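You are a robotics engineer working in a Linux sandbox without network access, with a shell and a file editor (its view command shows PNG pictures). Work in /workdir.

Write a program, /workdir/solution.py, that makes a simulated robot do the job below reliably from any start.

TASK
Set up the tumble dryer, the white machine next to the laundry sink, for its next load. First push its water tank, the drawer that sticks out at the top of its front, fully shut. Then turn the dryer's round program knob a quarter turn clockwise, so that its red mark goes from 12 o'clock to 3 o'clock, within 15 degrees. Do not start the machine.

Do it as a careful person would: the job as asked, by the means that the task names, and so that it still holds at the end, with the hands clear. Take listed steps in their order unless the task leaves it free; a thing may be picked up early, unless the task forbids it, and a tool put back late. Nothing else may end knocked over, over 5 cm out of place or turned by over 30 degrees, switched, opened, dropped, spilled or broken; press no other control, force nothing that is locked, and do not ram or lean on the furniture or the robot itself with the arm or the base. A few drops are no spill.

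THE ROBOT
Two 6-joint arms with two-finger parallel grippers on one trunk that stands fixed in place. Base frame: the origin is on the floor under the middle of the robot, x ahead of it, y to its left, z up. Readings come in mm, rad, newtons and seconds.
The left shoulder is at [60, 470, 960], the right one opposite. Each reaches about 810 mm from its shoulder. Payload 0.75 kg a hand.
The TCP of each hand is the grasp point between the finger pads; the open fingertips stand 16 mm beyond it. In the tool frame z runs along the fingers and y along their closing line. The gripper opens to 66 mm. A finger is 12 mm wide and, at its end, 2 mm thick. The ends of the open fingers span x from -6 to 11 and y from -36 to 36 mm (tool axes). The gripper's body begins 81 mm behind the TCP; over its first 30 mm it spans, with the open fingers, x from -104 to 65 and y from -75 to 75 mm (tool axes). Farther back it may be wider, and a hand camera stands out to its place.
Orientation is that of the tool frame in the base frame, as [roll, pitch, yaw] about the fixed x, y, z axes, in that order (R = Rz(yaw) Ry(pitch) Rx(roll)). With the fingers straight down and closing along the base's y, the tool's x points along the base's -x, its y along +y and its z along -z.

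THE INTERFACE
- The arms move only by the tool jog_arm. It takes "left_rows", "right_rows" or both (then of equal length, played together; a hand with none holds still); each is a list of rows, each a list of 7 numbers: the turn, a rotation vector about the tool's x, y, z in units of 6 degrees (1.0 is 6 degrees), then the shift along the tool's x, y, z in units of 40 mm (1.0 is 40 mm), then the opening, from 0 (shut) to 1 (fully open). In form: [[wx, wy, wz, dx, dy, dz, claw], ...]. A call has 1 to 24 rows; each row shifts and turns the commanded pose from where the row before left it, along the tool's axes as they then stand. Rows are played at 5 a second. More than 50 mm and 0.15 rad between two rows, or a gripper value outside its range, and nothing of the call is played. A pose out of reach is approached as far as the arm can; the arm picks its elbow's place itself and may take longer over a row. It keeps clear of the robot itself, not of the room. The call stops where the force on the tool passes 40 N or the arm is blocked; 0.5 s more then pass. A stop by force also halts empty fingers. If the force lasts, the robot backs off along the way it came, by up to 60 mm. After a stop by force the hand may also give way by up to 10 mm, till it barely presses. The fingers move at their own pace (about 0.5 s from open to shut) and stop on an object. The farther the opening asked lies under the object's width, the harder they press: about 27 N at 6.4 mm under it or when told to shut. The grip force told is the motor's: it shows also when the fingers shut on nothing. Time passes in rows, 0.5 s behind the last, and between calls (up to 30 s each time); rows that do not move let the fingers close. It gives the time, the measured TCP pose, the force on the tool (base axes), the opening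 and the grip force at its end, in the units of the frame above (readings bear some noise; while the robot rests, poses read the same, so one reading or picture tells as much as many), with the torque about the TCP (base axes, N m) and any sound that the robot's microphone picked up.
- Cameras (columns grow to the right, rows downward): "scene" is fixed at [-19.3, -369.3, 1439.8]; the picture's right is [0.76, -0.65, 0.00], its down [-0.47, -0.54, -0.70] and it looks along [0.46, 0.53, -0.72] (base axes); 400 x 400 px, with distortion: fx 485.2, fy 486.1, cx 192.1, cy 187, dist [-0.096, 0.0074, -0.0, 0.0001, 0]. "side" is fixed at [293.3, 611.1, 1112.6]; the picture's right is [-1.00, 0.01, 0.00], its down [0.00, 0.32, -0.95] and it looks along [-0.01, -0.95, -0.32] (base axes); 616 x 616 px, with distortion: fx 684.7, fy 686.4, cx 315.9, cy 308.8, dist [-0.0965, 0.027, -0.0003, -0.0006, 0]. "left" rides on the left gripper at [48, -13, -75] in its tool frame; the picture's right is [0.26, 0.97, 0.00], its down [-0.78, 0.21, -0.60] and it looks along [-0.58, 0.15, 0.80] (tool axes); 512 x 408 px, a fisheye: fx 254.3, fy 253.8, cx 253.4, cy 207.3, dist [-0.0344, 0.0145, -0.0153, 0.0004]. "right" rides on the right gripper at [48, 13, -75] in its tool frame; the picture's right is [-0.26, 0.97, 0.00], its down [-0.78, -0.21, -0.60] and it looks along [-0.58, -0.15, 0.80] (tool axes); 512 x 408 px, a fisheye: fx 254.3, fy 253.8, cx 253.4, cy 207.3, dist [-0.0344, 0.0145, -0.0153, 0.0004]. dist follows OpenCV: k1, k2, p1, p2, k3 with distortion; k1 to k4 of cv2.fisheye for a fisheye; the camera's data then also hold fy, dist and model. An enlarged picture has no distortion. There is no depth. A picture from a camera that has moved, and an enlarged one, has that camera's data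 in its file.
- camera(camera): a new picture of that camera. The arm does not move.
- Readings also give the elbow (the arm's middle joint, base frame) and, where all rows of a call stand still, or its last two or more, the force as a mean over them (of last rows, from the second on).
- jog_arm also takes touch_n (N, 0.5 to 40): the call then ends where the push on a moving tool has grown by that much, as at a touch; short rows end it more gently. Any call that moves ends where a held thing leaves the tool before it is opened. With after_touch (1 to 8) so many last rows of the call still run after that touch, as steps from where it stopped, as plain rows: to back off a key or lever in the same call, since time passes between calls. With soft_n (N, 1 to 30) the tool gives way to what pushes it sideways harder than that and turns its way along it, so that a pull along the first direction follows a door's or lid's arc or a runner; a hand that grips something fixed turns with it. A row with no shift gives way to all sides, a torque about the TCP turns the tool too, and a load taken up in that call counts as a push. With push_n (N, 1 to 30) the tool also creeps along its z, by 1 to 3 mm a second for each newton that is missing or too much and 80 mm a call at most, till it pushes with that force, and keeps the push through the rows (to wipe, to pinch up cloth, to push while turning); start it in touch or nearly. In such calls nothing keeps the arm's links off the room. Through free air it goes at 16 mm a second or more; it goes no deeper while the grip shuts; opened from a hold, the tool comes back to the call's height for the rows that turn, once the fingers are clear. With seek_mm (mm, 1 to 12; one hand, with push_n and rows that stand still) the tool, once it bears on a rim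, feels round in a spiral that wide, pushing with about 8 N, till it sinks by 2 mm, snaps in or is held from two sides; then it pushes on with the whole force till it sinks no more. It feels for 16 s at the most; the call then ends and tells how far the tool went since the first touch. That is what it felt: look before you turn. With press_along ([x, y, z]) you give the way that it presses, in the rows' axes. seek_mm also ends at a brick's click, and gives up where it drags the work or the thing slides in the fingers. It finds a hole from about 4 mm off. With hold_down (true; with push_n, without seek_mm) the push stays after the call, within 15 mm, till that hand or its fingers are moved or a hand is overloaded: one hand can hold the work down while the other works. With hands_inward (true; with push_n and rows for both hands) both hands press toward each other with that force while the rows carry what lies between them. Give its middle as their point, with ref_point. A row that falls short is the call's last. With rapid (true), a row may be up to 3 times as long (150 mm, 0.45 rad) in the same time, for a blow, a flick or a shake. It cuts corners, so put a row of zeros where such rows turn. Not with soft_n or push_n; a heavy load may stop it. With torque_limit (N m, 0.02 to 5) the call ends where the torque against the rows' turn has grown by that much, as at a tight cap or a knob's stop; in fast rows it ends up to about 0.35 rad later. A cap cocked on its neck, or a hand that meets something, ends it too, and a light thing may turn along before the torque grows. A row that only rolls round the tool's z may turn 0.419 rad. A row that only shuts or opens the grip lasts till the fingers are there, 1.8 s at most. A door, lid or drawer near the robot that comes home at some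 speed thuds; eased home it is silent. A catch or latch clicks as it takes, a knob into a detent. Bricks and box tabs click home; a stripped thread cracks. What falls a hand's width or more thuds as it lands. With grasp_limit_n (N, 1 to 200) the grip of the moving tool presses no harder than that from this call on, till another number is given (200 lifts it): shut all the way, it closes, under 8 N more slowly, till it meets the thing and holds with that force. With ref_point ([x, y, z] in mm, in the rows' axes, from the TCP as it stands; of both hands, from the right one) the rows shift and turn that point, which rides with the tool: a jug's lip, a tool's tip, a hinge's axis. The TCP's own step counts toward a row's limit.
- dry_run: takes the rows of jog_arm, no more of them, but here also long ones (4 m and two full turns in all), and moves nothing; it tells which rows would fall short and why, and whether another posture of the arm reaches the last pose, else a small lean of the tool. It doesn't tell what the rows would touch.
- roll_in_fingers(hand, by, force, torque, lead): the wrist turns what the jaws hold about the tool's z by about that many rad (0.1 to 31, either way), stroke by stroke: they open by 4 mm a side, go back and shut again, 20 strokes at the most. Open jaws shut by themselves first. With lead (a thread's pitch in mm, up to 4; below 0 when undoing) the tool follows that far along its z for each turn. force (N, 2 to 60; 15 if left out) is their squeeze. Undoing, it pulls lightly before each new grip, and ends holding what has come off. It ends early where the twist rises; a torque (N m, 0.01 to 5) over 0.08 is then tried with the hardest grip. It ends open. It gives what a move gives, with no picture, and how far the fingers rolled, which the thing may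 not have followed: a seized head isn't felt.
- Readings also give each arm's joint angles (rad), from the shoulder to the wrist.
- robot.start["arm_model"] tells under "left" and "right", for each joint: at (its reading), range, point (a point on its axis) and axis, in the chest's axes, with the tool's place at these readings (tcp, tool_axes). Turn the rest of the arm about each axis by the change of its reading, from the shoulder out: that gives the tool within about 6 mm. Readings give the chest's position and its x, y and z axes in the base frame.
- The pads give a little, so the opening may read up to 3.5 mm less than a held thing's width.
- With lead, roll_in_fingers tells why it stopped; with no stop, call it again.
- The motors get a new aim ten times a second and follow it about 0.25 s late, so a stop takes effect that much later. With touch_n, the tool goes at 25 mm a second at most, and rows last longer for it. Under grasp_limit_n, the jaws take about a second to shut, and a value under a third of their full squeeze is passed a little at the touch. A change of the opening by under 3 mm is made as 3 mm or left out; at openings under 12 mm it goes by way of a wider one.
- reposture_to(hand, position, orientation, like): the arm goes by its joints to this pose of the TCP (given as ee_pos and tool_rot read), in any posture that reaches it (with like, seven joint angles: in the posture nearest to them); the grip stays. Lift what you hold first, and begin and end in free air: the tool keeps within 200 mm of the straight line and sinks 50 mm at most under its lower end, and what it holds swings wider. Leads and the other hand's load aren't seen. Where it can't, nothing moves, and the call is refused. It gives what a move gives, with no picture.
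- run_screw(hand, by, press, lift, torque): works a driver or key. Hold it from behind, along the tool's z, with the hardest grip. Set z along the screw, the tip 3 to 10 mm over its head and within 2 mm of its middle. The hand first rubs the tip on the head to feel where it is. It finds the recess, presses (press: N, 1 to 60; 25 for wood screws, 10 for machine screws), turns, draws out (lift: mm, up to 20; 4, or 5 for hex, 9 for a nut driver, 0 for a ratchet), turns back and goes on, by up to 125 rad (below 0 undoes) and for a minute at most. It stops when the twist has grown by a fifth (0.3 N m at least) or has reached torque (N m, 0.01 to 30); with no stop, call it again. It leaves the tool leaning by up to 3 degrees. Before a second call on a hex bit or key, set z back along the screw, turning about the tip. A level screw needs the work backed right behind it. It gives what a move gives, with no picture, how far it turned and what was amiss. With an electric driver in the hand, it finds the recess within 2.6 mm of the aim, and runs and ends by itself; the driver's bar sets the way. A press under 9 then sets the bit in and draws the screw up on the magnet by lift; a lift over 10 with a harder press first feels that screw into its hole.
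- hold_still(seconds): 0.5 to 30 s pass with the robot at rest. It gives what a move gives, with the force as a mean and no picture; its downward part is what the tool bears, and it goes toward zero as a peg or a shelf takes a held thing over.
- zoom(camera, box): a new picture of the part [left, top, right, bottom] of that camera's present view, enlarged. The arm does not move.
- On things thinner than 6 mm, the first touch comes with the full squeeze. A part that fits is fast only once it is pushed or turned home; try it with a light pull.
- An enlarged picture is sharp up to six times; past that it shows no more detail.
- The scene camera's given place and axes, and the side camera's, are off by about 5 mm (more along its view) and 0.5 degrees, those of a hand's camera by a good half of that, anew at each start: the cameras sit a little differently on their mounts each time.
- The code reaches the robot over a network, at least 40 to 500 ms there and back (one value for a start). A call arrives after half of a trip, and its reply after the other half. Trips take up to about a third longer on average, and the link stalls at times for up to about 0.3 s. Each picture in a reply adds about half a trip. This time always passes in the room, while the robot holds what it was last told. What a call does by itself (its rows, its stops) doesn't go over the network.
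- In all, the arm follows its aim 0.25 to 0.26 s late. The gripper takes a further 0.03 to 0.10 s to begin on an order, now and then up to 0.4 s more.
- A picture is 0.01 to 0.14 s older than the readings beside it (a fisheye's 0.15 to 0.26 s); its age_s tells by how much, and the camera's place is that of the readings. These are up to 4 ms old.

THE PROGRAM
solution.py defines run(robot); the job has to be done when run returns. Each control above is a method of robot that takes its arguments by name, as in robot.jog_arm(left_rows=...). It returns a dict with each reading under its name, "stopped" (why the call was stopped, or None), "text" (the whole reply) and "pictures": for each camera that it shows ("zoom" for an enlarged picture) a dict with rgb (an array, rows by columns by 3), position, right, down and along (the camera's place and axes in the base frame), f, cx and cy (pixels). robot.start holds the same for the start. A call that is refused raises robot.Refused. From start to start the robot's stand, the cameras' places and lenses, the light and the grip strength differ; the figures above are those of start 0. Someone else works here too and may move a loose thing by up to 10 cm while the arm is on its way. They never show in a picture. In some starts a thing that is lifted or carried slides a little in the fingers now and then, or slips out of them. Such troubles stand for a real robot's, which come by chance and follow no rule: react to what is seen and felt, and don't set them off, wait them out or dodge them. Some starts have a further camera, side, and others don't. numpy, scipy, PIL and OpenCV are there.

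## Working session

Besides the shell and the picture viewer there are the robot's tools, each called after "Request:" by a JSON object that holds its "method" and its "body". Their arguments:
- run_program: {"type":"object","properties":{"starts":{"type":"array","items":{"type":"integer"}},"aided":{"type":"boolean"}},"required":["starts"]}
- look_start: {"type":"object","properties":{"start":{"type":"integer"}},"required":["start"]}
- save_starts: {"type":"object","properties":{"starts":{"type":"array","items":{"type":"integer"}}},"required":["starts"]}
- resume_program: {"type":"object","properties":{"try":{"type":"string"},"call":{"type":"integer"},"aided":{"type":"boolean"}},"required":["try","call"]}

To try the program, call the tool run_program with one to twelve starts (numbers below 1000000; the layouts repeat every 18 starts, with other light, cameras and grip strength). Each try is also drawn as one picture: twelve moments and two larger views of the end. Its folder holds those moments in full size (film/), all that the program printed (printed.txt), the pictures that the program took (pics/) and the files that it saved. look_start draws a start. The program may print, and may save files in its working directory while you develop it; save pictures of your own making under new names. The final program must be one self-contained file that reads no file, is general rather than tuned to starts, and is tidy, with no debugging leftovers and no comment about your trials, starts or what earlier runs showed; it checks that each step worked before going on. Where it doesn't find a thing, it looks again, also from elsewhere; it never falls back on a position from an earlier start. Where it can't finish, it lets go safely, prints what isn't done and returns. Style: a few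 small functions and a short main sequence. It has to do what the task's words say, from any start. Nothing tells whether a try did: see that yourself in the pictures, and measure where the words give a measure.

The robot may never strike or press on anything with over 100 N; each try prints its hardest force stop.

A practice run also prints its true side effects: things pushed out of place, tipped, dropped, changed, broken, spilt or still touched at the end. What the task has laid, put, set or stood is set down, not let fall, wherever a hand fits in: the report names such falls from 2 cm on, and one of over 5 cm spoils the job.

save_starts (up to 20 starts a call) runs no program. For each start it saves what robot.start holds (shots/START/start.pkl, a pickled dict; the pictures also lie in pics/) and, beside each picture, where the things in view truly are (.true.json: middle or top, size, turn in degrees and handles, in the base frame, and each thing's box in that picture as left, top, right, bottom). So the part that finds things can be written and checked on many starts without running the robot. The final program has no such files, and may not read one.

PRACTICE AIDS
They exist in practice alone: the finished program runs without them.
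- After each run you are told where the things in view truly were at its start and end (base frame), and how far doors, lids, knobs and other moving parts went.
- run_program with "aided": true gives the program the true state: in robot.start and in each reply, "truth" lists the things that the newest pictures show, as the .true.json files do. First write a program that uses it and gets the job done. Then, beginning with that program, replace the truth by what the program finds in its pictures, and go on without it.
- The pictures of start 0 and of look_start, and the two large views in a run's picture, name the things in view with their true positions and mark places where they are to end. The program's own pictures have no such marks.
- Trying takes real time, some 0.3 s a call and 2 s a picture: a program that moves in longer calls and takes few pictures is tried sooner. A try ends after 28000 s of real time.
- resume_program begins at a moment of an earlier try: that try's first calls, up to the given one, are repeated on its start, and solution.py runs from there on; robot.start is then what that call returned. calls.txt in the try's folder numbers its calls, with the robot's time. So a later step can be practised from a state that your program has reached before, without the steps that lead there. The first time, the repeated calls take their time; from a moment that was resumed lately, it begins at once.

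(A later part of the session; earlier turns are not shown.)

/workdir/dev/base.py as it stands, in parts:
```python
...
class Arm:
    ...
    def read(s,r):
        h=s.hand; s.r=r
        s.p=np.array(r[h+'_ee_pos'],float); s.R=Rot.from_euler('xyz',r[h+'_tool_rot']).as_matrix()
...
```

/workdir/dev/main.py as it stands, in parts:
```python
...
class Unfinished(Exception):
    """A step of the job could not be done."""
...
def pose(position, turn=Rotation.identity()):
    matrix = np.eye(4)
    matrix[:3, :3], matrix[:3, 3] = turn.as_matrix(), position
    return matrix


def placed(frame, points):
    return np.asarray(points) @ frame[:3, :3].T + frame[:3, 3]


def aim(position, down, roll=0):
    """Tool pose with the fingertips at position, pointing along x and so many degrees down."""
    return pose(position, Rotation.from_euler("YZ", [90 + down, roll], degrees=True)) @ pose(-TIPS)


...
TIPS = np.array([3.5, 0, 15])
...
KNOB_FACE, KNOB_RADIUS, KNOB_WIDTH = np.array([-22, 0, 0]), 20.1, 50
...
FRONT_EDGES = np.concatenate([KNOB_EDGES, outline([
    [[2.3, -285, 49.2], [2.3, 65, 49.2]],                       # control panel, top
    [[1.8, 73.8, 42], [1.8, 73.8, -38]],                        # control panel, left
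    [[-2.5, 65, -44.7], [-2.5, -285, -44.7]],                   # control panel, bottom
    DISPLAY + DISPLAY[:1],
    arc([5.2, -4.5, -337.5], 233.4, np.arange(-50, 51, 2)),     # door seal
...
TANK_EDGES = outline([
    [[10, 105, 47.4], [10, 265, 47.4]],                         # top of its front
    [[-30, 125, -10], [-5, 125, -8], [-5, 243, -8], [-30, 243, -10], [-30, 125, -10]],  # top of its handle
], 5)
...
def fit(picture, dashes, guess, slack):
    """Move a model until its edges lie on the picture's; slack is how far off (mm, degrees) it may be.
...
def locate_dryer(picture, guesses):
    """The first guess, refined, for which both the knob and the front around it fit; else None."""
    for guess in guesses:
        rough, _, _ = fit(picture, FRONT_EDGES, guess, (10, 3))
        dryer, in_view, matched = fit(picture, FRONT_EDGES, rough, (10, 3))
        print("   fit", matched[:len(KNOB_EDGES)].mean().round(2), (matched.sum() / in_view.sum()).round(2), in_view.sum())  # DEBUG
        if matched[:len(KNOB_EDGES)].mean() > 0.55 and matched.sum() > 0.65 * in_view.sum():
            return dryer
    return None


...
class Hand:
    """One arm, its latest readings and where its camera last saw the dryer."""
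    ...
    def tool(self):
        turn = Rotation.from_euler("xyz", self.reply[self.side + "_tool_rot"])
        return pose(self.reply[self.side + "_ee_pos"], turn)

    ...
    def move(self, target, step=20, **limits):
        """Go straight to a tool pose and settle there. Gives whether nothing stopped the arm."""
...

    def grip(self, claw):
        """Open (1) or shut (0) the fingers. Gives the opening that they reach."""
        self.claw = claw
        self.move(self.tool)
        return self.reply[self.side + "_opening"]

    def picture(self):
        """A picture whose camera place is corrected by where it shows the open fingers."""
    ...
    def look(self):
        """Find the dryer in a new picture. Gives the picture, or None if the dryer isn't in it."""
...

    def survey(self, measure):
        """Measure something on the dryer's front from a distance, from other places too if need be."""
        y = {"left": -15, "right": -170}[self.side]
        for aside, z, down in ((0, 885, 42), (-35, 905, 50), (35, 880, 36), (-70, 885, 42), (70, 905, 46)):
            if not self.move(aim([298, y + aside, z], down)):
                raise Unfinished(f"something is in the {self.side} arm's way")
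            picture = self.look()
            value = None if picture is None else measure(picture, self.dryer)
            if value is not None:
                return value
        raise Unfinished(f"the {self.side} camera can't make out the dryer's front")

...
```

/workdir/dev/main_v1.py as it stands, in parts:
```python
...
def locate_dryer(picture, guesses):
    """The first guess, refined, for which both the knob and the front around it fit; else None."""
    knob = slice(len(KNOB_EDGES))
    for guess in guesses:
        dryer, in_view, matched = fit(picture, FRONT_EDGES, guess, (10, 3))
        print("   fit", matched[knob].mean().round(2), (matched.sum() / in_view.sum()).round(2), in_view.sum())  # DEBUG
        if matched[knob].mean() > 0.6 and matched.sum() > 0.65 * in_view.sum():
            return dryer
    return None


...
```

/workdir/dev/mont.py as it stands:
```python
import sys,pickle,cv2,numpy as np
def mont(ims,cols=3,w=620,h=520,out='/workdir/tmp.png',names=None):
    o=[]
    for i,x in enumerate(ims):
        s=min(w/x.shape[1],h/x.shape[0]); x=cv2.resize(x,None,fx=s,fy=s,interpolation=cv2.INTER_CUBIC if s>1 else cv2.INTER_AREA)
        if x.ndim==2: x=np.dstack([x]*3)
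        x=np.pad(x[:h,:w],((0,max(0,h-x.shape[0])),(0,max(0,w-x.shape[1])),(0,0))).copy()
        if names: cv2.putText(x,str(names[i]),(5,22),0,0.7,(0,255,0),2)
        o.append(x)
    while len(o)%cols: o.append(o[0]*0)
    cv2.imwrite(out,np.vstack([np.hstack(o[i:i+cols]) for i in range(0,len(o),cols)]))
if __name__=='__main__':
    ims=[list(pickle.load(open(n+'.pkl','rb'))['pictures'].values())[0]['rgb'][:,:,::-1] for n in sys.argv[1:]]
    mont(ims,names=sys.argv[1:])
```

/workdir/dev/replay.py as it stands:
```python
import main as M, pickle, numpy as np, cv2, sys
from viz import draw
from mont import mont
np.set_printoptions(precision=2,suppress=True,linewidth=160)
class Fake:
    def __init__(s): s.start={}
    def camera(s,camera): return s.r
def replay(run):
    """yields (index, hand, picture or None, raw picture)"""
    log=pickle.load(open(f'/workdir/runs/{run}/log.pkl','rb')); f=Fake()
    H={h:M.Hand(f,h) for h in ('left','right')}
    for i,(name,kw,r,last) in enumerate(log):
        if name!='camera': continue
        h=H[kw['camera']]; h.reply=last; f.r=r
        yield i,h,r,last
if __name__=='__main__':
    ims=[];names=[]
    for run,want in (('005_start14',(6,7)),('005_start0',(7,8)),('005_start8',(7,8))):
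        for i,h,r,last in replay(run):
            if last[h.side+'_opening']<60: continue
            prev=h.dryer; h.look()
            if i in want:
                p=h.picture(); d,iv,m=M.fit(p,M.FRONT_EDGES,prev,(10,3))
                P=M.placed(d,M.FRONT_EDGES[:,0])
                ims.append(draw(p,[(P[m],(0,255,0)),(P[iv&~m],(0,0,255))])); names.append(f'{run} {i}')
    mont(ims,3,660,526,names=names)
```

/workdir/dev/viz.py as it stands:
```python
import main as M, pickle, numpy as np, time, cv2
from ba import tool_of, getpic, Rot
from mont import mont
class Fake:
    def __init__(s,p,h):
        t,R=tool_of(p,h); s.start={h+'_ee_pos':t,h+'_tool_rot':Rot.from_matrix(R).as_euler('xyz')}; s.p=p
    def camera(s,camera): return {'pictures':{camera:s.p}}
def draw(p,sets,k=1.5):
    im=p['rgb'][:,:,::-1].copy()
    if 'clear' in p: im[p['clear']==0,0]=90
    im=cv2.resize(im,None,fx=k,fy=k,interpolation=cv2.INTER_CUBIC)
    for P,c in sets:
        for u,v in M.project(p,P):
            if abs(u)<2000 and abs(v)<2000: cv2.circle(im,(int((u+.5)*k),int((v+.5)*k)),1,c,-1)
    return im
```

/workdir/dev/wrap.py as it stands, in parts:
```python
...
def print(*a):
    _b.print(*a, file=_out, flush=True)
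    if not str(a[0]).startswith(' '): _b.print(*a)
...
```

```bash
cd /workdir/dev && cat > t10.py <<'EOF'
from replay import *
ims=[];names=[]
for run,want in (('006_start14',(4,8,16)),('006_start13',(0,1,2))):
    for i,h,r,last in replay(run):
        if i>max(want): break
        prev=h.dryer; h.look()
        if i in want:
            p=h.picture(); d,iv,m=M.fit(p,M.FRONT_EDGES,h.dryer,(10,3))
            P=M.placed(d,M.FRONT_EDGES[:,0]); sets=[(P[m],(0,255,0)),(P[iv&~m],(0,0,255))]
            if h.side=='left': sets.append((M.placed(d,M.TANK_EDGES[:,0]-[119 if i<2 else 0,0,0]),(255,0,255)))
            ims.append(draw(p,sets)); names.append(f'{run} {i}')
mont(ims,3,660,526,names=names)
EOF
python t10.py >/dev/null
```

```text
(no output)
```

View /workdir/tmp.png

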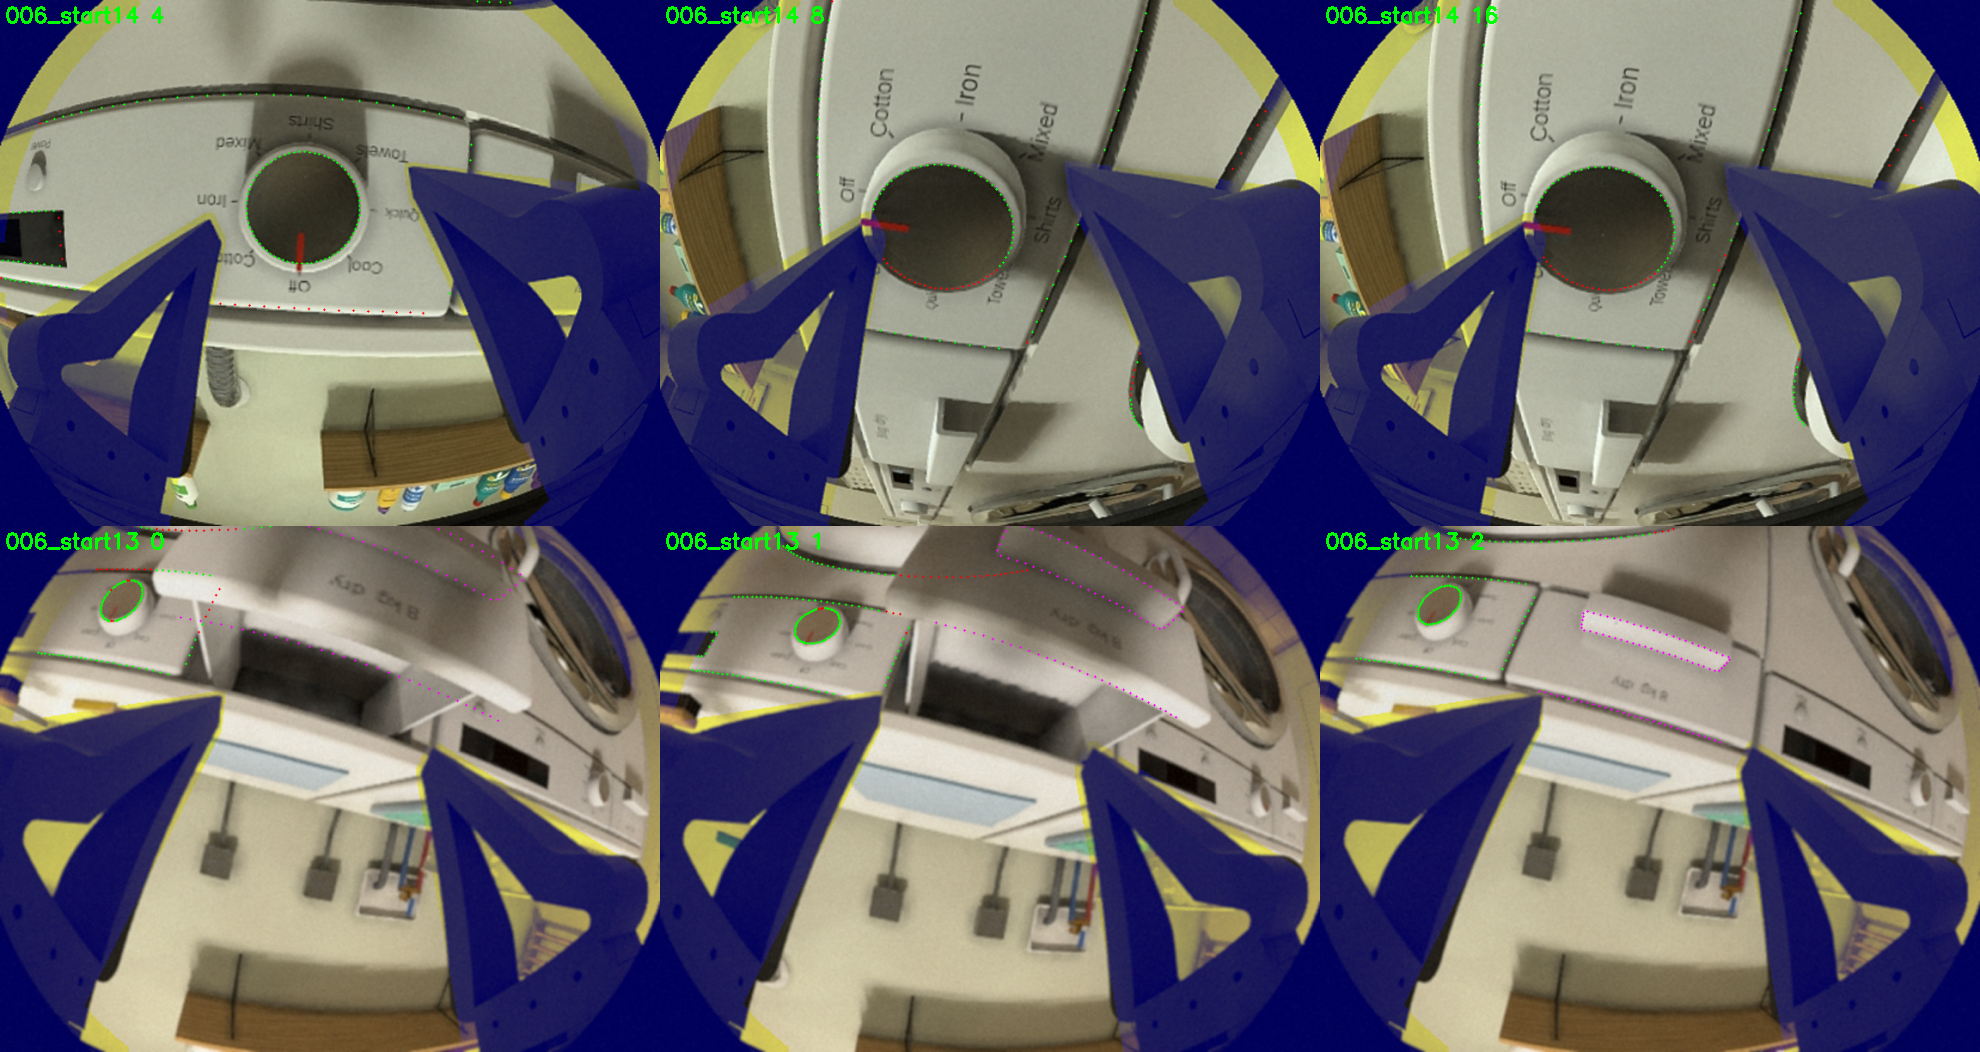

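```bash
cd /workdir/dev && python - <<'EOF'
s=open('main.py').read()
s=s.replace('''        rough, _, _ = fit(picture, FRONT_EDGES, guess, (10, 3))
        dryer, in_view, matched = fit(picture, FRONT_EDGES, rough, (10, 3))
''','''        dryer, in_view, matched = fit(picture, FRONT_EDGES, guess, (10, 3))
''').replace('.mean() > 0.55 and matched.sum() > 0.65 * in_view','.mean() > 0.5 and matched.sum() > 0.62 * in_view')
s=s.replace('''    def grip(self, claw):''','''    def travel(self, target):
        """Go to a tool pose through what should be free air."""
        if not self.move(target):
            raise Unfinished(f"something is in the {self.side} arm's way")

    def park(self):
        """Wait above the work and out of the other arm's way."""
        self.travel(aim([300, {"left": 200, "right": -290}[self.side], 955], 70))

    def grip(self, claw):''')
a=s.index('    def survey(self, measure):')
s=s[:a]+'''    def find_dryer(self):
        """Look for the dryer's front from a distance, from other places too if need be."""
        y = {"left": -25, "right": -170}[self.side]
        for aside, z, down in ((0, 890, 45), (-40, 905, 53), (40, 880, 36), (-80, 890, 45), (80, 905, 48)):
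            self.travel(aim([298, y + aside, z], down))
            if self.look() is not None:
                return
        raise Unfinished(f"the {self.side} camera can't find the dryer")

    def measure(self, read, view):
        """Read something off the dryer from a pose in its frame, and from beside that if need be."""
        for shift in ([0, 0, 0], [0, -25, 15], [0, 25, 15], [-20, 0, 30]):
            self.travel(self.dryer @ pose(shift) @ view)
            picture = self.look()
            value = None if picture is None else read(picture, self.dryer)
            if value is not None:
                return value
        raise Unfinished(f"the {self.side} camera can't make out the {read.__name__.replace('_', ' ')}")

    def steer(self, target, tolerance):
        """Bring the fingertips to a pose in the dryer's frame by sight. Gives whether they got there."""
        for _ in range(6):
            if not self.move(self.dryer @ target, 6) or self.look() is None:
                return False
            miss = placed(inv(self.dryer @ target) @ self.tool, TIPS) - TIPS
            print("      miss", miss.round(1))  # DEBUG
            if np.abs(miss).max() < tolerance:
                return True
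        return False


# ---------------------------------------------------------------- the job

def push_tank(hand, gap, force):
    """Push the tank's front above its handle with the fingertips, ease it home with that force and back off."""
    upright = Rotation.align_vectors([[0, 0, 1]], [hand.dryer[:3, 2]])[0]
    dryer = pose(hand.tool[:3, 3], upright) @ pose(-hand.tool[:3, 3]) @ hand.dryer

    def go(x, z, step, **limits):
        return hand.move(dryer @ aim([x, 184, z], 57), step, **limits)

    hand.claw = 0.05
    if go(-gap - 50, 85, 20) and go(-gap - 50, 20, 10):
        go(-40, 20, 10, touch_n=35)
        go(25, 20, 3, touch_n=force)
    print("   pushed to", placed(inv(dryer) @ hand.tool, TIPS).round(1))  # DEBUG
    hand.move(pose(dryer[:3, :3] @ [-45, 0, 30]) @ hand.tool, 10)
    hand.claw = 1


def shut_tank(hand):
    view = aim([-165, 112, 118], 45)
    hand.find_dryer()
    gap = hand.measure(tank_gap, view)
    for force in (12, 24, 36):
        push_tank(hand, gap, force)
        gap = hand.measure(tank_gap, view)
        if gap <= 4:
            return
    raise Unfinished(f"the tank still stands {gap} mm out")


def twist_knob(hand, turn):
    """Lower the open fingers round the knob, grip it, turn it clockwise, let go and draw back."""
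    way = [(aim([-34, 0, 4], 22, -20), 8),
           (aim([-11, 0, 3], 0, -25), 6),
           (aim([-6, 0, 0], 0, -25 - max(turn, 0)), 3.5)]
    reached = list(takewhile(lambda stage: hand.steer(*stage), way))
    if len(reached) == len(way) and abs(hand.grip(0) - KNOB_WIDTH) < 4:
        roll = Rotation.from_euler("z", turn, degrees=True)
        hand.move(hand.tool @ pose(TIPS, roll) @ pose(-TIPS), 5, torque_limit=1)
    hand.grip(1)
    for target, _ in reversed(reached[:2]):
        hand.move(hand.dryer @ target, 6)


def set_knob(hand):
    view = aim([-75, 0, 25], 35, -10)
    hand.find_dryer()
    angle = hand.measure(mark_angle, view)
    for _ in range(4):
        twist_knob(hand, np.clip(90 - angle, -95, 95))
        angle = hand.measure(mark_angle, view)
        if abs(angle - 90) <= 8:
            return
    raise Unfinished(f"the red mark stands {angle} degrees from 12 o'clock")


def run(robot):
    left, right = Hand(robot, "left"), Hand(robot, "right")
    undone = "shutting the tank and turning the knob"
    try:
        right.park()
        shut_tank(left)
        undone = "turning the knob"
        left.park()
        set_knob(right)
        undone = "taking the hand away"
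        right.park()
        print("The tank is shut and the knob's mark is at 3 o'clock.")
    except (Unfinished, robot.Refused) as trouble:
        print(f"Not done: {undone}, because {trouble}.")
        left.grip(1)
        right.grip(1)
'''
open('main.py','w').write(s)
EOF
cat main.py wrap.py > ../solution.py; cat > ../brief.sh <<'EOF'
#!/bin/bash
for d in /workdir/runs/$1_start*; do echo "== $d"; grep "TANK\|MARK\|miss\|pushed\|\['\|op=[345]\|fit " $d/debug.txt | sed -e 's/ p=\[[^]]*\]//; s/the force on the tool changed.*//; s/ q7=[^ ]*//; s/  */ /g' | tr '\n' ';' | sed 's/; #/\n #/g'; echo; done
EOF
chmod +x ../brief.sh
```

```text
(no output)
```

Request:
{"method": "run_program", "body": {"starts": [13,14,15,5,9,17]}}

```text
start 13: the program ran to its end; ended at 73 s after 33 calls; force stops 0; side effects: none; picture: runs/007_start13/film.png
truly, at the start (base frame, mm): tumble dryer water tank middle [397.0, -6.0, 768.0], slid to 120.0 (shut 0.0, open 200.0); tumble dryer program dial middle [429.0, -190.0, 776.0], turned to -0.0 degrees (shut 0.0, open 315.0); lint brush middle [459.0, -392.0, 864.0], turned -88.0 degrees; first yellow clothespin arm middle [494.0, -220.0, 855.0], turned to -0.0 degrees (shut 0.0, open 19.0); clothespin middle [503.0, -216.0, 855.0], turned 13.0 degrees; tumble dryer power button middle [432.0, -345.0, 760.0], slid to -0.0 (shut 0.0, open 2.0); first red clothespin arm middle [572.0, -238.0, 855.0], turned to -0.0 degrees (shut 0.0, open 19.0); tumble dryer start button middle [428.0, -450.0, 760.0], slid to -0.0 (shut 0.0, open 2.0); clothespin middle [574.0, -228.0, 855.0], turned 68.0 degrees; clothespin middle [657.0, -252.0, 855.0], turned 123.0 degrees; first blue clothespin arm middle [664.0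, -260.0, 855.0], turned to -0.0 degrees (shut 0.0, open 19.0); washing machine start button middle [468.0, 164.0, 760.0], slid to -0.0 (shut 0.0, open 2.0); lint screen middle [747.0, -396.0, 930.0], turned -92.0 degrees; laundry pod middle [579.0, 193.0, 863.0], turned -92.0 degrees; laundry pod middle [581.0, 237.0, 863.0], turned -100.0 degrees; washing machine power button middle [472.0, 269.0, 760.0], slid to -0.0 (shut 0.0, open 2.0)
truly, at the end (base frame, mm): tumble dryer water tank middle [517.0, -10.0, 768.0], slid to -0.0 (shut 0.0, open 200.0); tumble dryer program dial middle [429.0, -190.0, 776.0], turned to 89.4 degrees (shut 0.0, open 315.0); lint brush middle [459.0, -392.0, 864.0], turned -88.0 degrees; first yellow clothespin arm middle [494.0, -220.0, 855.0], turned to -0.0 degrees (shut 0.0, open 19.0); clothespin middle [503.0, -216.0, 855.0], turned 13.0 degrees; tumble dryer power button middle [432.0, -345.0, 760.0], slid to -0.0 (shut 0.0, open 2.0); washing machine start button middle [468.0, 164.0, 760.0], slid to -0.0 (shut 0.0, open 2.0); washing machine power button middle [472.0, 269.0, 760.0], slid to -0.0 (shut 0.0, open 2.0); tumble dryer start button middle [428.0, -450.0, 760.0], slid to -0.0 (shut 0.0, open 2.0); laundry pod middle [579.0, 193.0, 863.0], turned -92.0 degrees; laundry pod middle [581.0, 237.0, 863.0], turned -100.0 degrees; first red clothespin arm middle [572.0, -238.0, 855.0], turned to -0.0 degrees (shut 0.0, open 19.0); clothespin middle [574.0, -228.0, 855.0], turned 68.0 degrees; washing machine program dial middle [468.0, 424.0, 776.0], turned to -0.0 degrees (shut 0.0, open 315.0); laundry pod middle [623.0, 192.0, 863.0], turned -100.0 degrees; laundry pod middle [625.0, 236.0, 863.0], turned -84.0 degrees
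truly, parts that move: tumble dryer water tank slides from 0 (shut) to 200 (open) mm: 120 at the start, -0 to 120 on the way, -0 at the end; tumble dryer program dial turns from 0 (shut) to 315 (open) degrees: -0 at the start, -0 to 89.4 on the way, 89.4 at the end; first yellow clothespin arm turns from 0 (shut) to 19 (open) degrees: -0 at the start, -0 to -0 on the way, -0 at the end; tumble dryer power button slides from 0 (shut) to 2 (open) mm: -0 at the start, -0 to -0 on the way, -0 at the end; first red clothespin arm turns from 0 (shut) to 19 (open) degrees: -0 at the start, -0 to -0 on the way, -0 at the end; tumble dryer start button slides from 0 (shut) to 2 (open) mm: -0 at the start, -0 to -0 on the way, -0 at the end; first blue clothespin arm turns from 0 (shut) to 19 (open) degrees: -0 at the start, -0 to -0 on the way, -0 at the end; washing machine start button slides from 0 (shut) to 2 (open) mm: -0 at the start, -0 to -0 on the way, -0 at the end
The tank is shut and the knob's mark is at 3 o'clock.

start 14: the program ran to its end; ended at 69 s after 31 calls; force stops 0; side effects: none; picture: runs/007_start14/film.png
truly, at the start (base frame, mm): tumble dryer water tank middle [404.0, 94.0, 768.0], slid to 120.0 (shut 0.0, open 200.0); tumble dryer program dial middle [460.0, -84.0, 776.0], turned to -0.0 degrees (shut 0.0, open 315.0); lint brush middle [516.0, -281.0, 864.0], turned -80.0 degrees; washing machine start button middle [452.0, 272.0, 760.0], slid to -0.0 (shut 0.0, open 2.0); first yellow clothespin arm middle [528.0, -105.0, 855.0], turned to -0.0 degrees (shut 0.0, open 19.0); clothespin middle [537.0, -100.0, 855.0], turned 20.0 degrees; laundry pod middle [559.0, 315.0, 863.0], turned -84.0 degrees; tumble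 dryer power button middle [483.0, -238.0, 760.0], slid to -0.0 (shut 0.0, open 2.0); laundry pod middle [554.0, 359.0, 863.0], turned -92.0 degrees; laundry pod middle [602.0, 320.0, 863.0], turned -92.0 degrees; washing machine power button middle [442.0, 376.0, 760.0], slid to -0.0 (shut 0.0, open 2.0); washcloth middle [651.0, 79.0, 853.0], its own corners [[519.0, 168.0, 853.0], [558.0, -46.0, 853.0], [775.0, -8.0, 853.0], [736.0, 207.0, 853.0]], 100% lying open; first red clothespin arm middle [608.0, -113.0, 855.0], turned to -0.0 degrees (shut 0.0, open 19.0); clothespin middle [609.0, -103.0, 855.0], turned 75.0 degrees; laundry pod middle [598.0, 364.0, 863.0], turned -76.0 degrees; tumble dryer start button middle [494.0, -342.0, 760.0], slid to -0.0 (shut 0.0, open 2.0)
truly, at the end (base frame, mm): tumble dryer water tank middle [524.0, 106.0, 768.0], slid to -0.0 (shut 0.0, open 200.0); tumble dryer program dial middle [460.0, -84.0, 776.0], turned to 89.8 degrees (shut 0.0, open 315.0); lint brush middle [516.0, -281.0, 864.0], turned -80.0 degrees; washing machine start button middle [452.0, 272.0, 760.0], slid to -0.0 (shut 0.0, open 2.0); tumble dryer power button middle [483.0, -238.0, 760.0], slid to -0.0 (shut 0.0, open 2.0); tumble dryer start button middle [494.0, -342.0, 760.0], slid to -0.0 (shut 0.0, open 2.0); laundry pod middle [559.0, 315.0, 863.0], turned -84.0 degrees; washing machine power button middle [442.0, 376.0, 760.0], slid to -0.0 (shut 0.0, open 2.0); first yellow clothespin arm middle [528.0, -105.0, 855.0], turned to -0.0 degrees (shut 0.0, open 19.0); laundry pod middle [554.0, 359.0, 863.0], turned -92.0 degrees; clothespin middle [537.0, -100.0, 855.0], turned 20.0 degrees; laundry pod middle [602.0, 320.0, 863.0], turned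 -92.0 degrees; laundry pod middle [598.0, 364.0, 863.0], turned -76.0 degrees; pod dish middle [622.0, 344.0, 859.0], turned -84.0 degrees; first red clothespin arm middle [608.0, -113.0, 855.0], turned to -0.0 degrees (shut 0.0, open 19.0); clothespin middle [609.0, -103.0, 855.0], turned 75.0 degrees
truly, parts that move: tumble dryer water tank slides from 0 (shut) to 200 (open) mm: 120 at the start, -0 to 120 on the way, -0 at the end; tumble dryer program dial turns from 0 (shut) to 315 (open) degrees: -0 at the start, -0 to 89.8 on the way, 89.8 at the end; washing machine start button slides from 0 (shut) to 2 (open) mm: -0 at the start, -0 to -0 on the way, -0 at the end; first yellow clothespin arm turns from 0 (shut) to 19 (open) degrees: -0 at the start, -0 to -0 on the way, -0 at the end; tumble dryer power button slides from 0 (shut) to 2 (open) mm: -0 at the start, -0 to -0 on the way, -0 at the end; washing machine power button slides from 0 (shut) to 2 (open) mm: -0 at the start, -0 to -0 on the way, -0 at the end; first red clothespin arm turns from 0 (shut) to 19 (open) degrees: -0 at the start, -0 to -0 on the way, -0 at the end; tumble dryer start button slides from 0 (shut) to 2 (open) mm: -0 at the start, -0 to -0 on the way, -0 at the end
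The tank is shut and the knob's mark is at 3 o'clock.

start 15: the program ran to its end; ended at 63 s after 31 calls; force stops 0; side effects: none; picture: runs/007_start15/film.png
truly, at the start (base frame, mm): tumble dryer water tank middle [427.0, -26.0, 768.0], slid to 120.0 (shut 0.0, open 200.0); tumble dryer program dial middle [445.0, -212.0, 776.0], turned to -0.0 degrees (shut 0.0, open 315.0); lint brush middle [461.0, -416.0, 864.0], turned -92.0 degrees; first yellow clothespin arm middle [508.0, -247.0, 855.0], turned to -0.0 degrees (shut 0.0, open 19.0); clothespin middle [518.0, -243.0, 855.0], turned 9.0 degrees; first red clothespin arm middle [585.0, -271.0, 855.0], turned to -0.0 degrees (shut 0.0, open 19.0); clothespin middle [588.0, -261.0, 855.0], turned 64.0 degrees; tumble dryer power button middle [437.0, -367.0, 760.0], slid to -0.0 (shut 0.0, open 2.0); clothespin middle [669.0, -291.0, 855.0], turned 119.0 degrees; first blue clothespin arm middle [676.0, -299.0, 855.0], turned to -0.0 degrees (shut 0.0, open 19.0); tumble dryer start button middle [426.0, -472.0, 760.0], slid to -0.0 (shut 0.0, open 2.0); washing machine start button middle [511.0, 138.0, 760.0], slid to -0.0 (shut 0.0, open 2.0); lint screen middle [748.0, -440.0, 930.0], turned -96.0 degrees; washcloth middle [666.0, -91.0, 853.0], its own corners [[555.0, 23.0, 853.0], [550.0, -195.0, 853.0], [770.0, -201.0, 853.0], [775.0, 16.0, 853.0]], 100% lying open; laundry pod middle [624.0, 159.0, 863.0], turned -96.0 degrees; laundry pod middle [628.0, 203.0, 863.0], turned -104.0 degrees
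truly, at the end (base frame, mm): tumble dryer water tank middle [547.0, -39.0, 768.0], slid to -0.0 (shut 0.0, open 200.0); tumble dryer program dial middle [445.0, -212.0, 776.0], turned to 89.7 degrees (shut 0.0, open 315.0); lint brush middle [461.0, -416.0, 864.0], turned -92.0 degrees; first yellow clothespin arm middle [508.0, -247.0, 855.0], turned to -0.0 degrees (shut 0.0, open 19.0); clothespin middle [518.0, -243.0, 855.0], turned 9.0 degrees; tumble dryer power button middle [437.0, -367.0, 760.0], slid to -0.0 (shut 0.0, open 2.0); tumble dryer start button middle [426.0, -472.0, 760.0], slid to -0.0 (shut 0.0, open 2.0); washing machine start button middle [511.0, 138.0, 760.0], slid to -0.0 (shut 0.0, open 2.0); washing machine power button middle [522.0, 242.0, 760.0], slid to -0.0 (shut 0.0, open 2.0); first red clothespin arm middle [585.0, -271.0, 855.0], turned to -0.0 degrees (shut 0.0, open 19.0); clothespin middle [588.0, -261.0, 855.0], turned 64.0 degrees; laundry pod middle [624.0, 159.0, 863.0], turned -96.0 degrees; laundry pod middle [628.0, 203.0, 863.0], turned -104.0 degrees; washing machine program dial middle [530.0, 397.0, 776.0], turned to -0.0 degrees (shut 0.0, open 315.0); clothespin middle [669.0, -291.0, 855.0], turned 119.0 degrees; first blue clothespin arm middle [676.0, -299.0, 855.0], turned to -0.0 degrees (shut 0.0, open 19.0)
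truly, parts that move: tumble dryer water tank slides from 0 (shut) to 200 (open) mm: 120 at the start, -0 to 120 on the way, -0 at the end; tumble dryer program dial turns from 0 (shut) to 315 (open) degrees: -0 at the start, -0 to 89.7 on the way, 89.7 at the end; first yellow clothespin arm turns from 0 (shut) to 19 (open) degrees: -0 at the start, -0 to -0 on the way, -0 at the end; first red clothespin arm turns from 0 (shut) to 19 (open) degrees: -0 at the start, -0 to -0 on the way, -0 at the end; tumble dryer power button slides from 0 (shut) to 2 (open) mm: -0 at the start, -0 to -0 on the way, -0 at the end; first blue clothespin arm turns from 0 (shut) to 19 (open) degrees: -0 at the start, -0 to -0 on the way, -0 at the end; tumble dryer start button slides from 0 (shut) to 2 (open) mm: -0 at the start, -0 to -0 on the way, -0 at the end; washing machine start button slides from 0 (shut) to 2 (open) mm: -0 at the start, -0 to -0 on the way, -0 at the end
The tank is shut and the knob's mark is at 3 o'clock.

start 5: the program ran to its end; ended at 63 s after 31 calls; force stops 0; side effects: none; picture: runs/007_start5/film.png
truly, at the start (base frame, mm): tumble dryer water tank middle [395.0, 61.0, 768.0], slid to 120.0 (shut 0.0, open 200.0); tumble dryer program dial middle [432.0, -122.0, 776.0], turned to -0.0 degrees (shut 0.0, open 315.0); lint brush middle [469.0, -323.0, 864.0], turned -86.0 degrees; first yellow clothespin arm middle [499.0, -150.0, 855.0], turned to -0.0 degrees (shut 0.0, open 19.0); clothespin middle [508.0, -146.0, 855.0], turned 15.0 degrees; first red clothespin arm middle [577.0, -166.0, 855.0], turned to -0.0 degrees (shut 0.0, open 19.0); tumble dryer power button middle [440.0, -277.0, 760.0], slid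 to -0.0 (shut 0.0, open 2.0); clothespin middle [579.0, -156.0, 855.0], turned 70.0 degrees; washing machine start button middle [460.0, 233.0, 760.0], slid to -0.0 (shut 0.0, open 2.0); tumble dryer start button middle [441.0, -382.0, 760.0], slid to -0.0 (shut 0.0, open 2.0); laundry pod middle [570.0, 266.0, 863.0], turned -90.0 degrees; clothespin middle [663.0, -177.0, 855.0], turned 125.0 degrees; laundry pod middle [570.0, 310.0, 863.0], turned -98.0 degrees; first blue clothespin arm middle [670.0, -184.0, 855.0], turned to -0.0 degrees (shut 0.0, open 19.0); laundry pod middle [614.0, 266.0, 863.0], turned -98.0 degrees; washcloth middle [639.0, 21.0, 853.0], its own corners [[517.0, 123.0, 853.0], [534.0, -94.0, 853.0], [754.0, -77.0, 853.0], [736.0, 140.0, 853.0]], 100% lying open
truly, at the end (base frame, mm): tumble dryer water tank middle [515.0, 61.0, 768.0], slid to -0.0 (shut 0.0, open 200.0); tumble dryer program dial middle [432.0, -122.0, 776.0], turned to 89.8 degrees (shut 0.0, open 315.0); lint brush middle [469.0, -323.0, 864.0], turned -86.0 degrees; tumble dryer power button middle [440.0, -277.0, 760.0], slid to -0.0 (shut 0.0, open 2.0); washing machine start button middle [460.0, 233.0, 760.0], slid to -0.0 (shut 0.0, open 2.0); first yellow clothespin arm middle [499.0, -150.0, 855.0], turned to -0.0 degrees (shut 0.0, open 19.0); tumble dryer start button middle [441.0, -382.0, 760.0], slid to -0.0 (shut 0.0, open 2.0); clothespin middle [508.0, -146.0, 855.0], turned 15.0 degrees; washing machine power button middle [460.0, 338.0, 760.0], slid to -0.0 (shut 0.0, open 2.0); first red clothespin arm middle [577.0, -166.0, 855.0], turned to -0.0 degrees (shut 0.0, open 19.0); clothespin middle [579.0, -156.0, 855.0], turned 70.0 degrees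; pod dish middle [636.0, 288.0, 859.0], turned -90.0 degrees; washing machine program dial middle [452.0, 493.0, 776.0], turned to -0.0 degrees (shut 0.0, open 315.0); washcloth middle [639.0, 21.0, 853.0], its own corners [[517.0, 123.0, 853.0], [534.0, -94.0, 853.0], [754.0, -77.0, 853.0], [736.0, 140.0, 853.0]], 100% lying open; clothespin middle [663.0, -177.0, 855.0], turned 125.0 degrees; first blue clothespin arm middle [670.0, -184.0, 855.0], turned to -0.0 degrees (shut 0.0, open 19.0)
truly, parts that move: tumble dryer water tank slides from 0 (shut) to 200 (open) mm: 120 at the start, -0 to 120 on the way, -0 at the end; tumble dryer program dial turns from 0 (shut) to 315 (open) degrees: -0 at the start, -0 to 89.8 on the way, 89.8 at the end; first yellow clothespin arm turns from 0 (shut) to 19 (open) degrees: -0 at the start, -0 to -0 on the way, -0 at the end; first red clothespin arm turns from 0 (shut) to 19 (open) degrees: -0 at the start, -0 to -0 on the way, -0 at the end; tumble dryer power button slides from 0 (shut) to 2 (open) mm: -0 at the start, -0 to -0 on the way, -0 at the end; washing machine start button slides from 0 (shut) to 2 (open) mm: -0 at the start, -0 to -0 on the way, -0 at the end; tumble dryer start button slides from 0 (shut) to 2 (open) mm: -0 at the start, -0 to -0 on the way, -0 at the end; first blue clothespin arm turns from 0 (shut) to 19 (open) degrees: -0 at the start, -0 to -0 on the way, -0 at the end
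The tank is shut and the knob's mark is at 3 o'clock.

start 9: the program ran to its end; ended at 73 s after 31 calls; force stops 0; side effects: none; picture: runs/007_start9/film.png
truly, at the start (base frame, mm): tumble dryer water tank middle [471.0, 35.0, 768.0], slid to 120.0 (shut 0.0, open 200.0); tumble dryer program dial middle [492.0, -151.0, 776.0], turned to -0.0 degrees (shut 0.0, open 315.0); lint brush middle [512.0, -355.0, 864.0], turned -91.0 degrees; first yellow clothespin arm middle [556.0, -185.0, 855.0], turned to -0.0 degrees (shut 0.0, open 19.0); tumble dryer power button middle [487.0, -306.0, 760.0], slid to -0.0 (shut 0.0, open 2.0); clothespin middle [565.0, -181.0, 855.0], turned 10.0 degrees; tumble dryer start button middle [478.0, -411.0, 760.0], slid to -0.0 (shut 0.0, open 2.0); first red clothespin arm middle [633.0, -207.0, 855.0], turned to -0.0 degrees (shut 0.0, open 19.0); clothespin middle [636.0, -197.0, 855.0], turned 65.0 degrees; clothespin middle [718.0, -225.0, 855.0], turned 120.0 degrees; first blue clothespin arm middle [724.0, -233.0, 855.0], turned to -0.0 degrees (shut 0.0, open 19.0); washing machine start button middle [551.0, 200.0, 760.0], slid to -0.0 (shut 0.0, open 2.0); lint screen middle [799.0, -373.0, 930.0], turned -95.0 degrees; laundry pod middle [663.0, 224.0, 863.0], turned -95.0 degrees; washing machine power button middle [559.0, 305.0, 760.0], slid to -0.0 (shut 0.0, open 2.0); washcloth middle [710.0, -26.0, 853.0], its own corners [[598.0, 86.0, 853.0], [596.0, -132.0, 853.0], [816.0, -134.0, 853.0], [818.0, 84.0, 853.0]], 100% lying open
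truly, at the end (base frame, mm): tumble dryer water tank middle [590.0, 24.0, 768.0], slid to -0.0 (shut 0.0, open 200.0); tumble dryer program dial middle [492.0, -151.0, 776.0], turned to 89.5 degrees (shut 0.0, open 315.0); lint brush middle [512.0, -355.0, 864.0], turned -91.0 degrees; tumble dryer power button middle [487.0, -306.0, 760.0], slid to -0.0 (shut 0.0, open 2.0); first yellow clothespin arm middle [556.0, -185.0, 855.0], turned to -0.0 degrees (shut 0.0, open 19.0); tumble dryer start button middle [478.0, -411.0, 760.0], slid to -0.0 (shut 0.0, open 2.0); clothespin middle [565.0, -181.0, 855.0], turned 10.0 degrees; washing machine start button middle [551.0, 200.0, 760.0], slid to -0.0 (shut 0.0, open 2.0); washing machine power button middle [559.0, 305.0, 760.0], slid to -0.0 (shut 0.0, open 2.0); first red clothespin arm middle [633.0, -207.0, 855.0], turned to -0.0 degrees (shut 0.0, open 19.0); clothespin middle [636.0, -197.0, 855.0], turned 65.0 degrees; laundry pod middle [663.0, 224.0, 863.0], turned -95.0 degrees; laundry pod middle [667.0, 267.0, 863.0], turned -103.0 degrees; laundry pod middle [707.0, 220.0, 863.0], turned -103.0 degrees; washing machine program dial middle [565.0, 460.0, 776.0], turned to -0.0 degrees (shut 0.0, open 315.0); laundry pod middle [711.0, 264.0, 863.0], turned -87.0 degrees
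truly, parts that move: tumble dryer water tank slides from 0 (shut) to 200 (open) mm: 120 at the start, -0 to 120 on the way, -0 at the end; tumble dryer program dial turns from 0 (shut) to 315 (open) degrees: -0 at the start, -0 to 89.5 on the way, 89.5 at the end; first yellow clothespin arm turns from 0 (shut) to 19 (open) degrees: -0 at the start, -0 to -0 on the way, -0 at the end; tumble dryer power button slides from 0 (shut) to 2 (open) mm: -0 at the start, -0 to -0 on the way, -0 at the end; tumble dryer start button slides from 0 (shut) to 2 (open) mm: -0 at the start, -0 to -0 on the way, -0 at the end; first red clothespin arm turns from 0 (shut) to 19 (open) degrees: -0 at the start, -0 to -0 on the way, -0 at the end; first blue clothespin arm turns from 0 (shut) to 19 (open) degrees: -0 at the start, -0 to -0 on the way, -0 at the end; washing machine start button slides from 0 (shut) to 2 (open) mm: -0 at the start, -0 to -0 on the way, -0 at the end
The tank is shut and the knob's mark is at 3 o'clock.

start 17: the program ran to its end; ended at 65 s after 31 calls; force stops 0; side effects: none; picture: runs/007_start17/film.png
truly, at the start (base frame, mm): tumble dryer water tank middle [416.0, 17.0, 768.0], slid to 120.0 (shut 0.0, open 200.0); tumble dryer program dial middle [438.0, -169.0, 776.0], turned to -0.0 degrees (shut 0.0, open 315.0); first yellow clothespin arm middle [502.0, -202.0, 855.0], turned to -0.0 degrees (shut 0.0, open 19.0); lint brush middle [458.0, -372.0, 864.0], turned -91.0 degrees; clothespin middle [512.0, -199.0, 855.0], turned 10.0 degrees; first red clothespin arm middle [579.0, -224.0, 855.0], turned to -0.0 degrees (shut 0.0, open 19.0); clothespin middle [582.0, -215.0, 855.0], turned 65.0 degrees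; tumble dryer power button middle [434.0, -324.0, 760.0], slid to -0.0 (shut 0.0, open 2.0); washing machine start button middle [496.0, 183.0, 760.0], slid to -0.0 (shut 0.0, open 2.0); laundry pod middle [608.0, 206.0, 863.0], turned -95.0 degrees; clothespin middle [664.0, -242.0, 855.0], turned 120.0 degrees; first blue clothespin arm middle [670.0, -250.0, 855.0], turned to -0.0 degrees (shut 0.0, open 19.0); laundry pod middle [612.0, 250.0, 863.0], turned -103.0 degrees; tumble dryer start button middle [425.0, -429.0, 760.0], slid to -0.0 (shut 0.0, open 2.0); laundry pod middle [652.0, 203.0, 863.0], turned -103.0 degrees; laundry pod middle [656.0, 246.0, 863.0], turned -87.0 degrees
truly, at the end (base frame, mm): tumble dryer water tank middle [536.0, 7.0, 768.0], slid to -0.0 (shut 0.0, open 200.0); tumble dryer program dial middle [438.0, -169.0, 776.0], turned to 89.6 degrees (shut 0.0, open 315.0); lint brush middle [458.0, -372.0, 864.0], turned -91.0 degrees; tumble dryer power button middle [434.0, -324.0, 760.0], slid to -0.0 (shut 0.0, open 2.0); first yellow clothespin arm middle [502.0, -202.0, 855.0], turned to -0.0 degrees (shut 0.0, open 19.0); clothespin middle [512.0, -199.0, 855.0], turned 10.0 degrees; tumble dryer start button middle [425.0, -429.0, 760.0], slid to -0.0 (shut 0.0, open 2.0); washing machine start button middle [496.0, 183.0, 760.0], slid to -0.0 (shut 0.0, open 2.0); washing machine power button middle [504.0, 287.0, 760.0], slid to -0.0 (shut 0.0, open 2.0); first red clothespin arm middle [579.0, -224.0, 855.0], turned to -0.0 degrees (shut 0.0, open 19.0); clothespin middle [582.0, -215.0, 855.0], turned 65.0 degrees; laundry pod middle [608.0, 206.0, 863.0], turned -95.0 degrees; laundry pod middle [612.0, 250.0, 863.0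], turned -103.0 degrees; laundry pod middle [652.0, 203.0, 863.0], turned -103.0 degrees; laundry pod middle [656.0, 246.0, 863.0], turned -87.0 degrees; washing machine program dial middle [509.0, 442.0, 776.0], turned to -0.0 degrees (shut 0.0, open 315.0)
truly, parts that move: tumble dryer water tank slides from 0 (shut) to 200 (open) mm: 120 at the start, -0 to 120 on the way, -0 at the end; tumble dryer program dial turns from 0 (shut) to 315 (open) degrees: -0 at the start, -0 to 89.6 on the way, 89.6 at the end; first yellow clothespin arm turns from 0 (shut) to 19 (open) degrees: -0 at the start, -0 to -0 on the way, -0 at the end; first red clothespin arm turns from 0 (shut) to 19 (open) degrees: -0 at the start, -0 to -0 on the way, -0 at the end; tumble dryer power button slides from 0 (shut) to 2 (open) mm: -0 at the start, -0 to -0 on the way, -0 at the end; washing machine start button slides from 0 (shut) to 2 (open) mm: -0 at the start, -0 to -0 on the way, -0 at the end; first blue clothespin arm turns from 0 (shut) to 19 (open) degrees: -0 at the start, -0 to -0 on the way, -0 at the end; tumble dryer start button slides from 0 (shut) to 2 (open) mm: -0 at the start, -0 to -0 on the way, -0 at the end
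The tank is shut and the knob's mark is at 3 o'clock.
```

```bash
cd /workdir && ./brief.sh 007
```

```text
== /workdir/runs/007_start13
 fit 0.6 0.55 154; fit 0.58 0.53 152; fit 0.61 0.55 154; fit 0.5 0.5 146; fit 0.56 0.52 151; fit 0.58 0.52 152; fit 0.62 0.55 154; fit 0.61 0.54 154; fit 0.64 0.56 154; fit 1.0 0.9 203; fit 1.0 0.91 235; TANK 119 0.75 0.36
 # t=14.5 left n=7 F=[4.1, -21.0, -5.2] Mx=0.25 op=4.1 g=0.0 
 # t=16.8 left n=7 F=[0.0, -1.7, 5.7] Mx=0.14 op=4.1 g=0.0 
 # t=23.2 left n=16 F=[-10.5, 18.2, 4.3] Mx=-0.05 op=4.1 g=0.0 
 # t=27.1 left n=24 F=[5.1, -9.1, -0.1] Mx=0.05 op=4.1 g=0.2 ['heard: click', "stopped in row 15 (left hand): ; pushed to [-11.1 183.6 15.6]
 # t=29.5 left n=8 F=[11.1, -22.0, -7.5] Mx=-0.19 op=4.1 g=0.0 ; fit 1.0 1.0 237; TANK 1 0.91 0.27; fit 0.99 0.99 271; fit 0.88 0.92 262; MARK 0 0.51; fit 1.0 0.81 177; miss [-2.3 -2.7 2.2]; fit 1.0 0.92 145; miss [-0.8 -0.9 1.6]; fit 0.86 0.84 131; miss [-1. 0.5 1.2]
 # t=56.3 right n=3 F=[-4.0, -5.8, 7.7] Mx=0.11 op=50.9 g=32.8 
 # t=61.2 right n=20 F=[2.0, 9.3, -6.5] Mx=-0.05 op=50.9 g=32.7 ['heard: click, click']; fit 1.0 0.95 261; MARK 91 0.56;
== /workdir/runs/007_start14
 fit 1.0 0.94 276; fit 0.99 0.91 234; TANK 119 0.87 0.29
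 # t=23.7 left n=24 F=[3.4, -6.5, 0.2] Mx=0.05 op=2.4 g=0.1 ['heard: click', "stopped in row 17 (left hand): ; pushed to [ -5. 183.6 17.9]; fit 1.0 1.0 245; TANK 0 0.92 0.27; fit 0.99 1.0 251; fit 1.0 0.96 253; MARK 0 0.65; fit 1.0 0.97 156; miss [0.5 0.8 0.6]; fit 1.0 0.92 138; miss [-0.3 0.7 -1.9]; fit 0.92 0.89 128; miss [-2.1 -0.7 0.8]
 # t=51.8 right n=3 F=[-6.1, -7.9, 8.9] Mx=0.06 op=50.8 g=32.9 
 # t=56.5 right n=20 F=[-1.4, 7.5, -0.2] Mx=-0.05 op=50.8 g=32.6 ['heard: click, click']; fit 1.0 0.96 250; MARK 91 0.61;
== /workdir/runs/007_start15
 fit 0.99 0.84 191; fit 1.0 0.9 239; TANK 120 0.74 0.42
 # t=22.2 left n=24 F=[8.0, -14.8, -0.4] Mx=0.29 op=2.8 g=0.1 ['heard: click', "stopped in row 14 (left hand): ; pushed to [ -6.9 185.5 15.4]; fit 1.0 1.0 240; TANK 0 0.89 0.26; fit 0.97 0.99 265; fit 1.0 0.95 260; MARK 0 0.62; fit 1.0 0.93 161; miss [-4.2 -4.4 4.9]; fit 1.0 0.92 140; miss [-1.5 -3. 3.9]; fit 0.75 0.8 129; miss [-1.4 -0.5 1.3]
 # t=48.3 right n=3 F=[-5.1, -5.5, 10.7] Mx=0.08 op=50.6 g=32.9 
 # t=53.0 right n=20 F=[-1.9, 3.1, -1.0] Mx=-0.11 op=50.6 g=33.0 ['heard: click, click']; fit 1.0 0.94 258; MARK 90 0.62;
== /workdir/runs/007_start17
 fit 0.99 0.89 205; fit 0.99 0.92 236; TANK 119 0.75 0.46
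 # t=10.2 left n=6 F=[3.7, -18.5, -5.5] Mx=0.27 op=3.7 g=0.0 
 # t=12.3 left n=7 F=[0.1, -2.7, 6.1] Mx=0.26 op=3.7 g=0.1 
 # t=18.7 left n=15 F=[-11.2, 16.3, 3.7] Mx=-0.31 op=3.7 g=0.0 
 # t=22.7 left n=24 F=[2.0, -2.8, 0.6] Mx=-0.15 op=4.1 g=0.7 ['heard: click', "stopped in row 16 (left hand): ; pushed to [ -4.4 184.2 17.3]
 # t=25.0 left n=8 F=[9.6, -17.5, -6.7] Mx=-0.3 op=3.7 g=0.1 ; fit 0.99 0.99 238; TANK 0 0.88 0.26; fit 0.99 1.0 258; fit 1.0 0.93 258; MARK 0 0.6; fit 1.0 0.94 161; miss [-4.2 -1.9 3.3]; fit 1.0 0.83 139; miss [-1.4 -2.4 1.9]; fit 0.92 0.9 128; miss [-2.5 -0.4 1.2]
 # t=49.5 right n=3 F=[-6.8, -10.0, 13.0] Mx=0.02 op=50.7 g=23.9 
 # t=54.2 right n=20 F=[-4.7, 1.9, 3.1] Mx=-0.14 op=51.1 g=24.0 ['heard: click, click']; fit 1.0 0.95 253; MARK 90 0.61;
== /workdir/runs/007_start5
 fit 0.99 0.87 205; fit 0.99 0.9 220; TANK 120 0.7 0.29
 # t=22.2 left n=24 F=[2.0, -6.2, -0.4] Mx=0.16 op=2.5 g=0.1 ['heard: click', "stopped in row 16 (left hand): ; pushed to [-10. 183.5 16.8]; fit 1.0 1.0 235; TANK 0 0.87 0.25; fit 0.99 0.99 277; fit 1.0 0.93 253; MARK 0 0.65; fit 1.0 0.96 159; miss [ 0.7 -1.5 -0.1]; fit 0.99 0.92 137; miss [ 0.4 -0.3 0.4]; fit 0.83 0.85 129; miss [-2.4 1.1 0.5]
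 # t=47.9 right n=3 F=[-5.4, -2.8, 6.7] Mx=-0.05 op=50.6 g=34.0 
 # t=52.6 right n=20 F=[-3.0, 7.8, -2.0] Mx=-0.13 op=50.6 g=32.2 ['heard: click, click']; fit 1.0 0.94 251; MARK 91 0.62;
== /workdir/runs/007_start9
 fit 1.0 0.92 257; fit 1.0 0.89 225; TANK 119 0.77 0.42
 # t=24.7 left n=24 F=[-6.7, 8.7, 1.0] Mx=-0.26 op=2.4 g=0.0 ['heard: click', "stopped in row 16 (left hand): ; pushed to [ -4.8 184.8 16.9]; fit 1.0 0.99 224; TANK -1 0.85 0.26; fit 0.99 1.0 265; fit 1.0 0.96 262; MARK 0 0.66; fit 1.0 0.88 166; miss [-0.2 2.5 -0.9]; fit 1.0 0.94 142; miss [-0.2 1.4 -1.1]; fit 0.79 0.82 129; miss [-1.6 0.3 0.5]
 # t=55.1 right n=3 F=[-2.7, -0.2, 4.4] Mx=-0.03 op=50.6 g=33.0 
 # t=60.0 right n=20 F=[-0.4, 5.5, -2.6] Mx=-0.17 op=50.6 g=33.3 ['heard: click, click']; fit 1.0 0.95 259; MARK 90 0.56;
```

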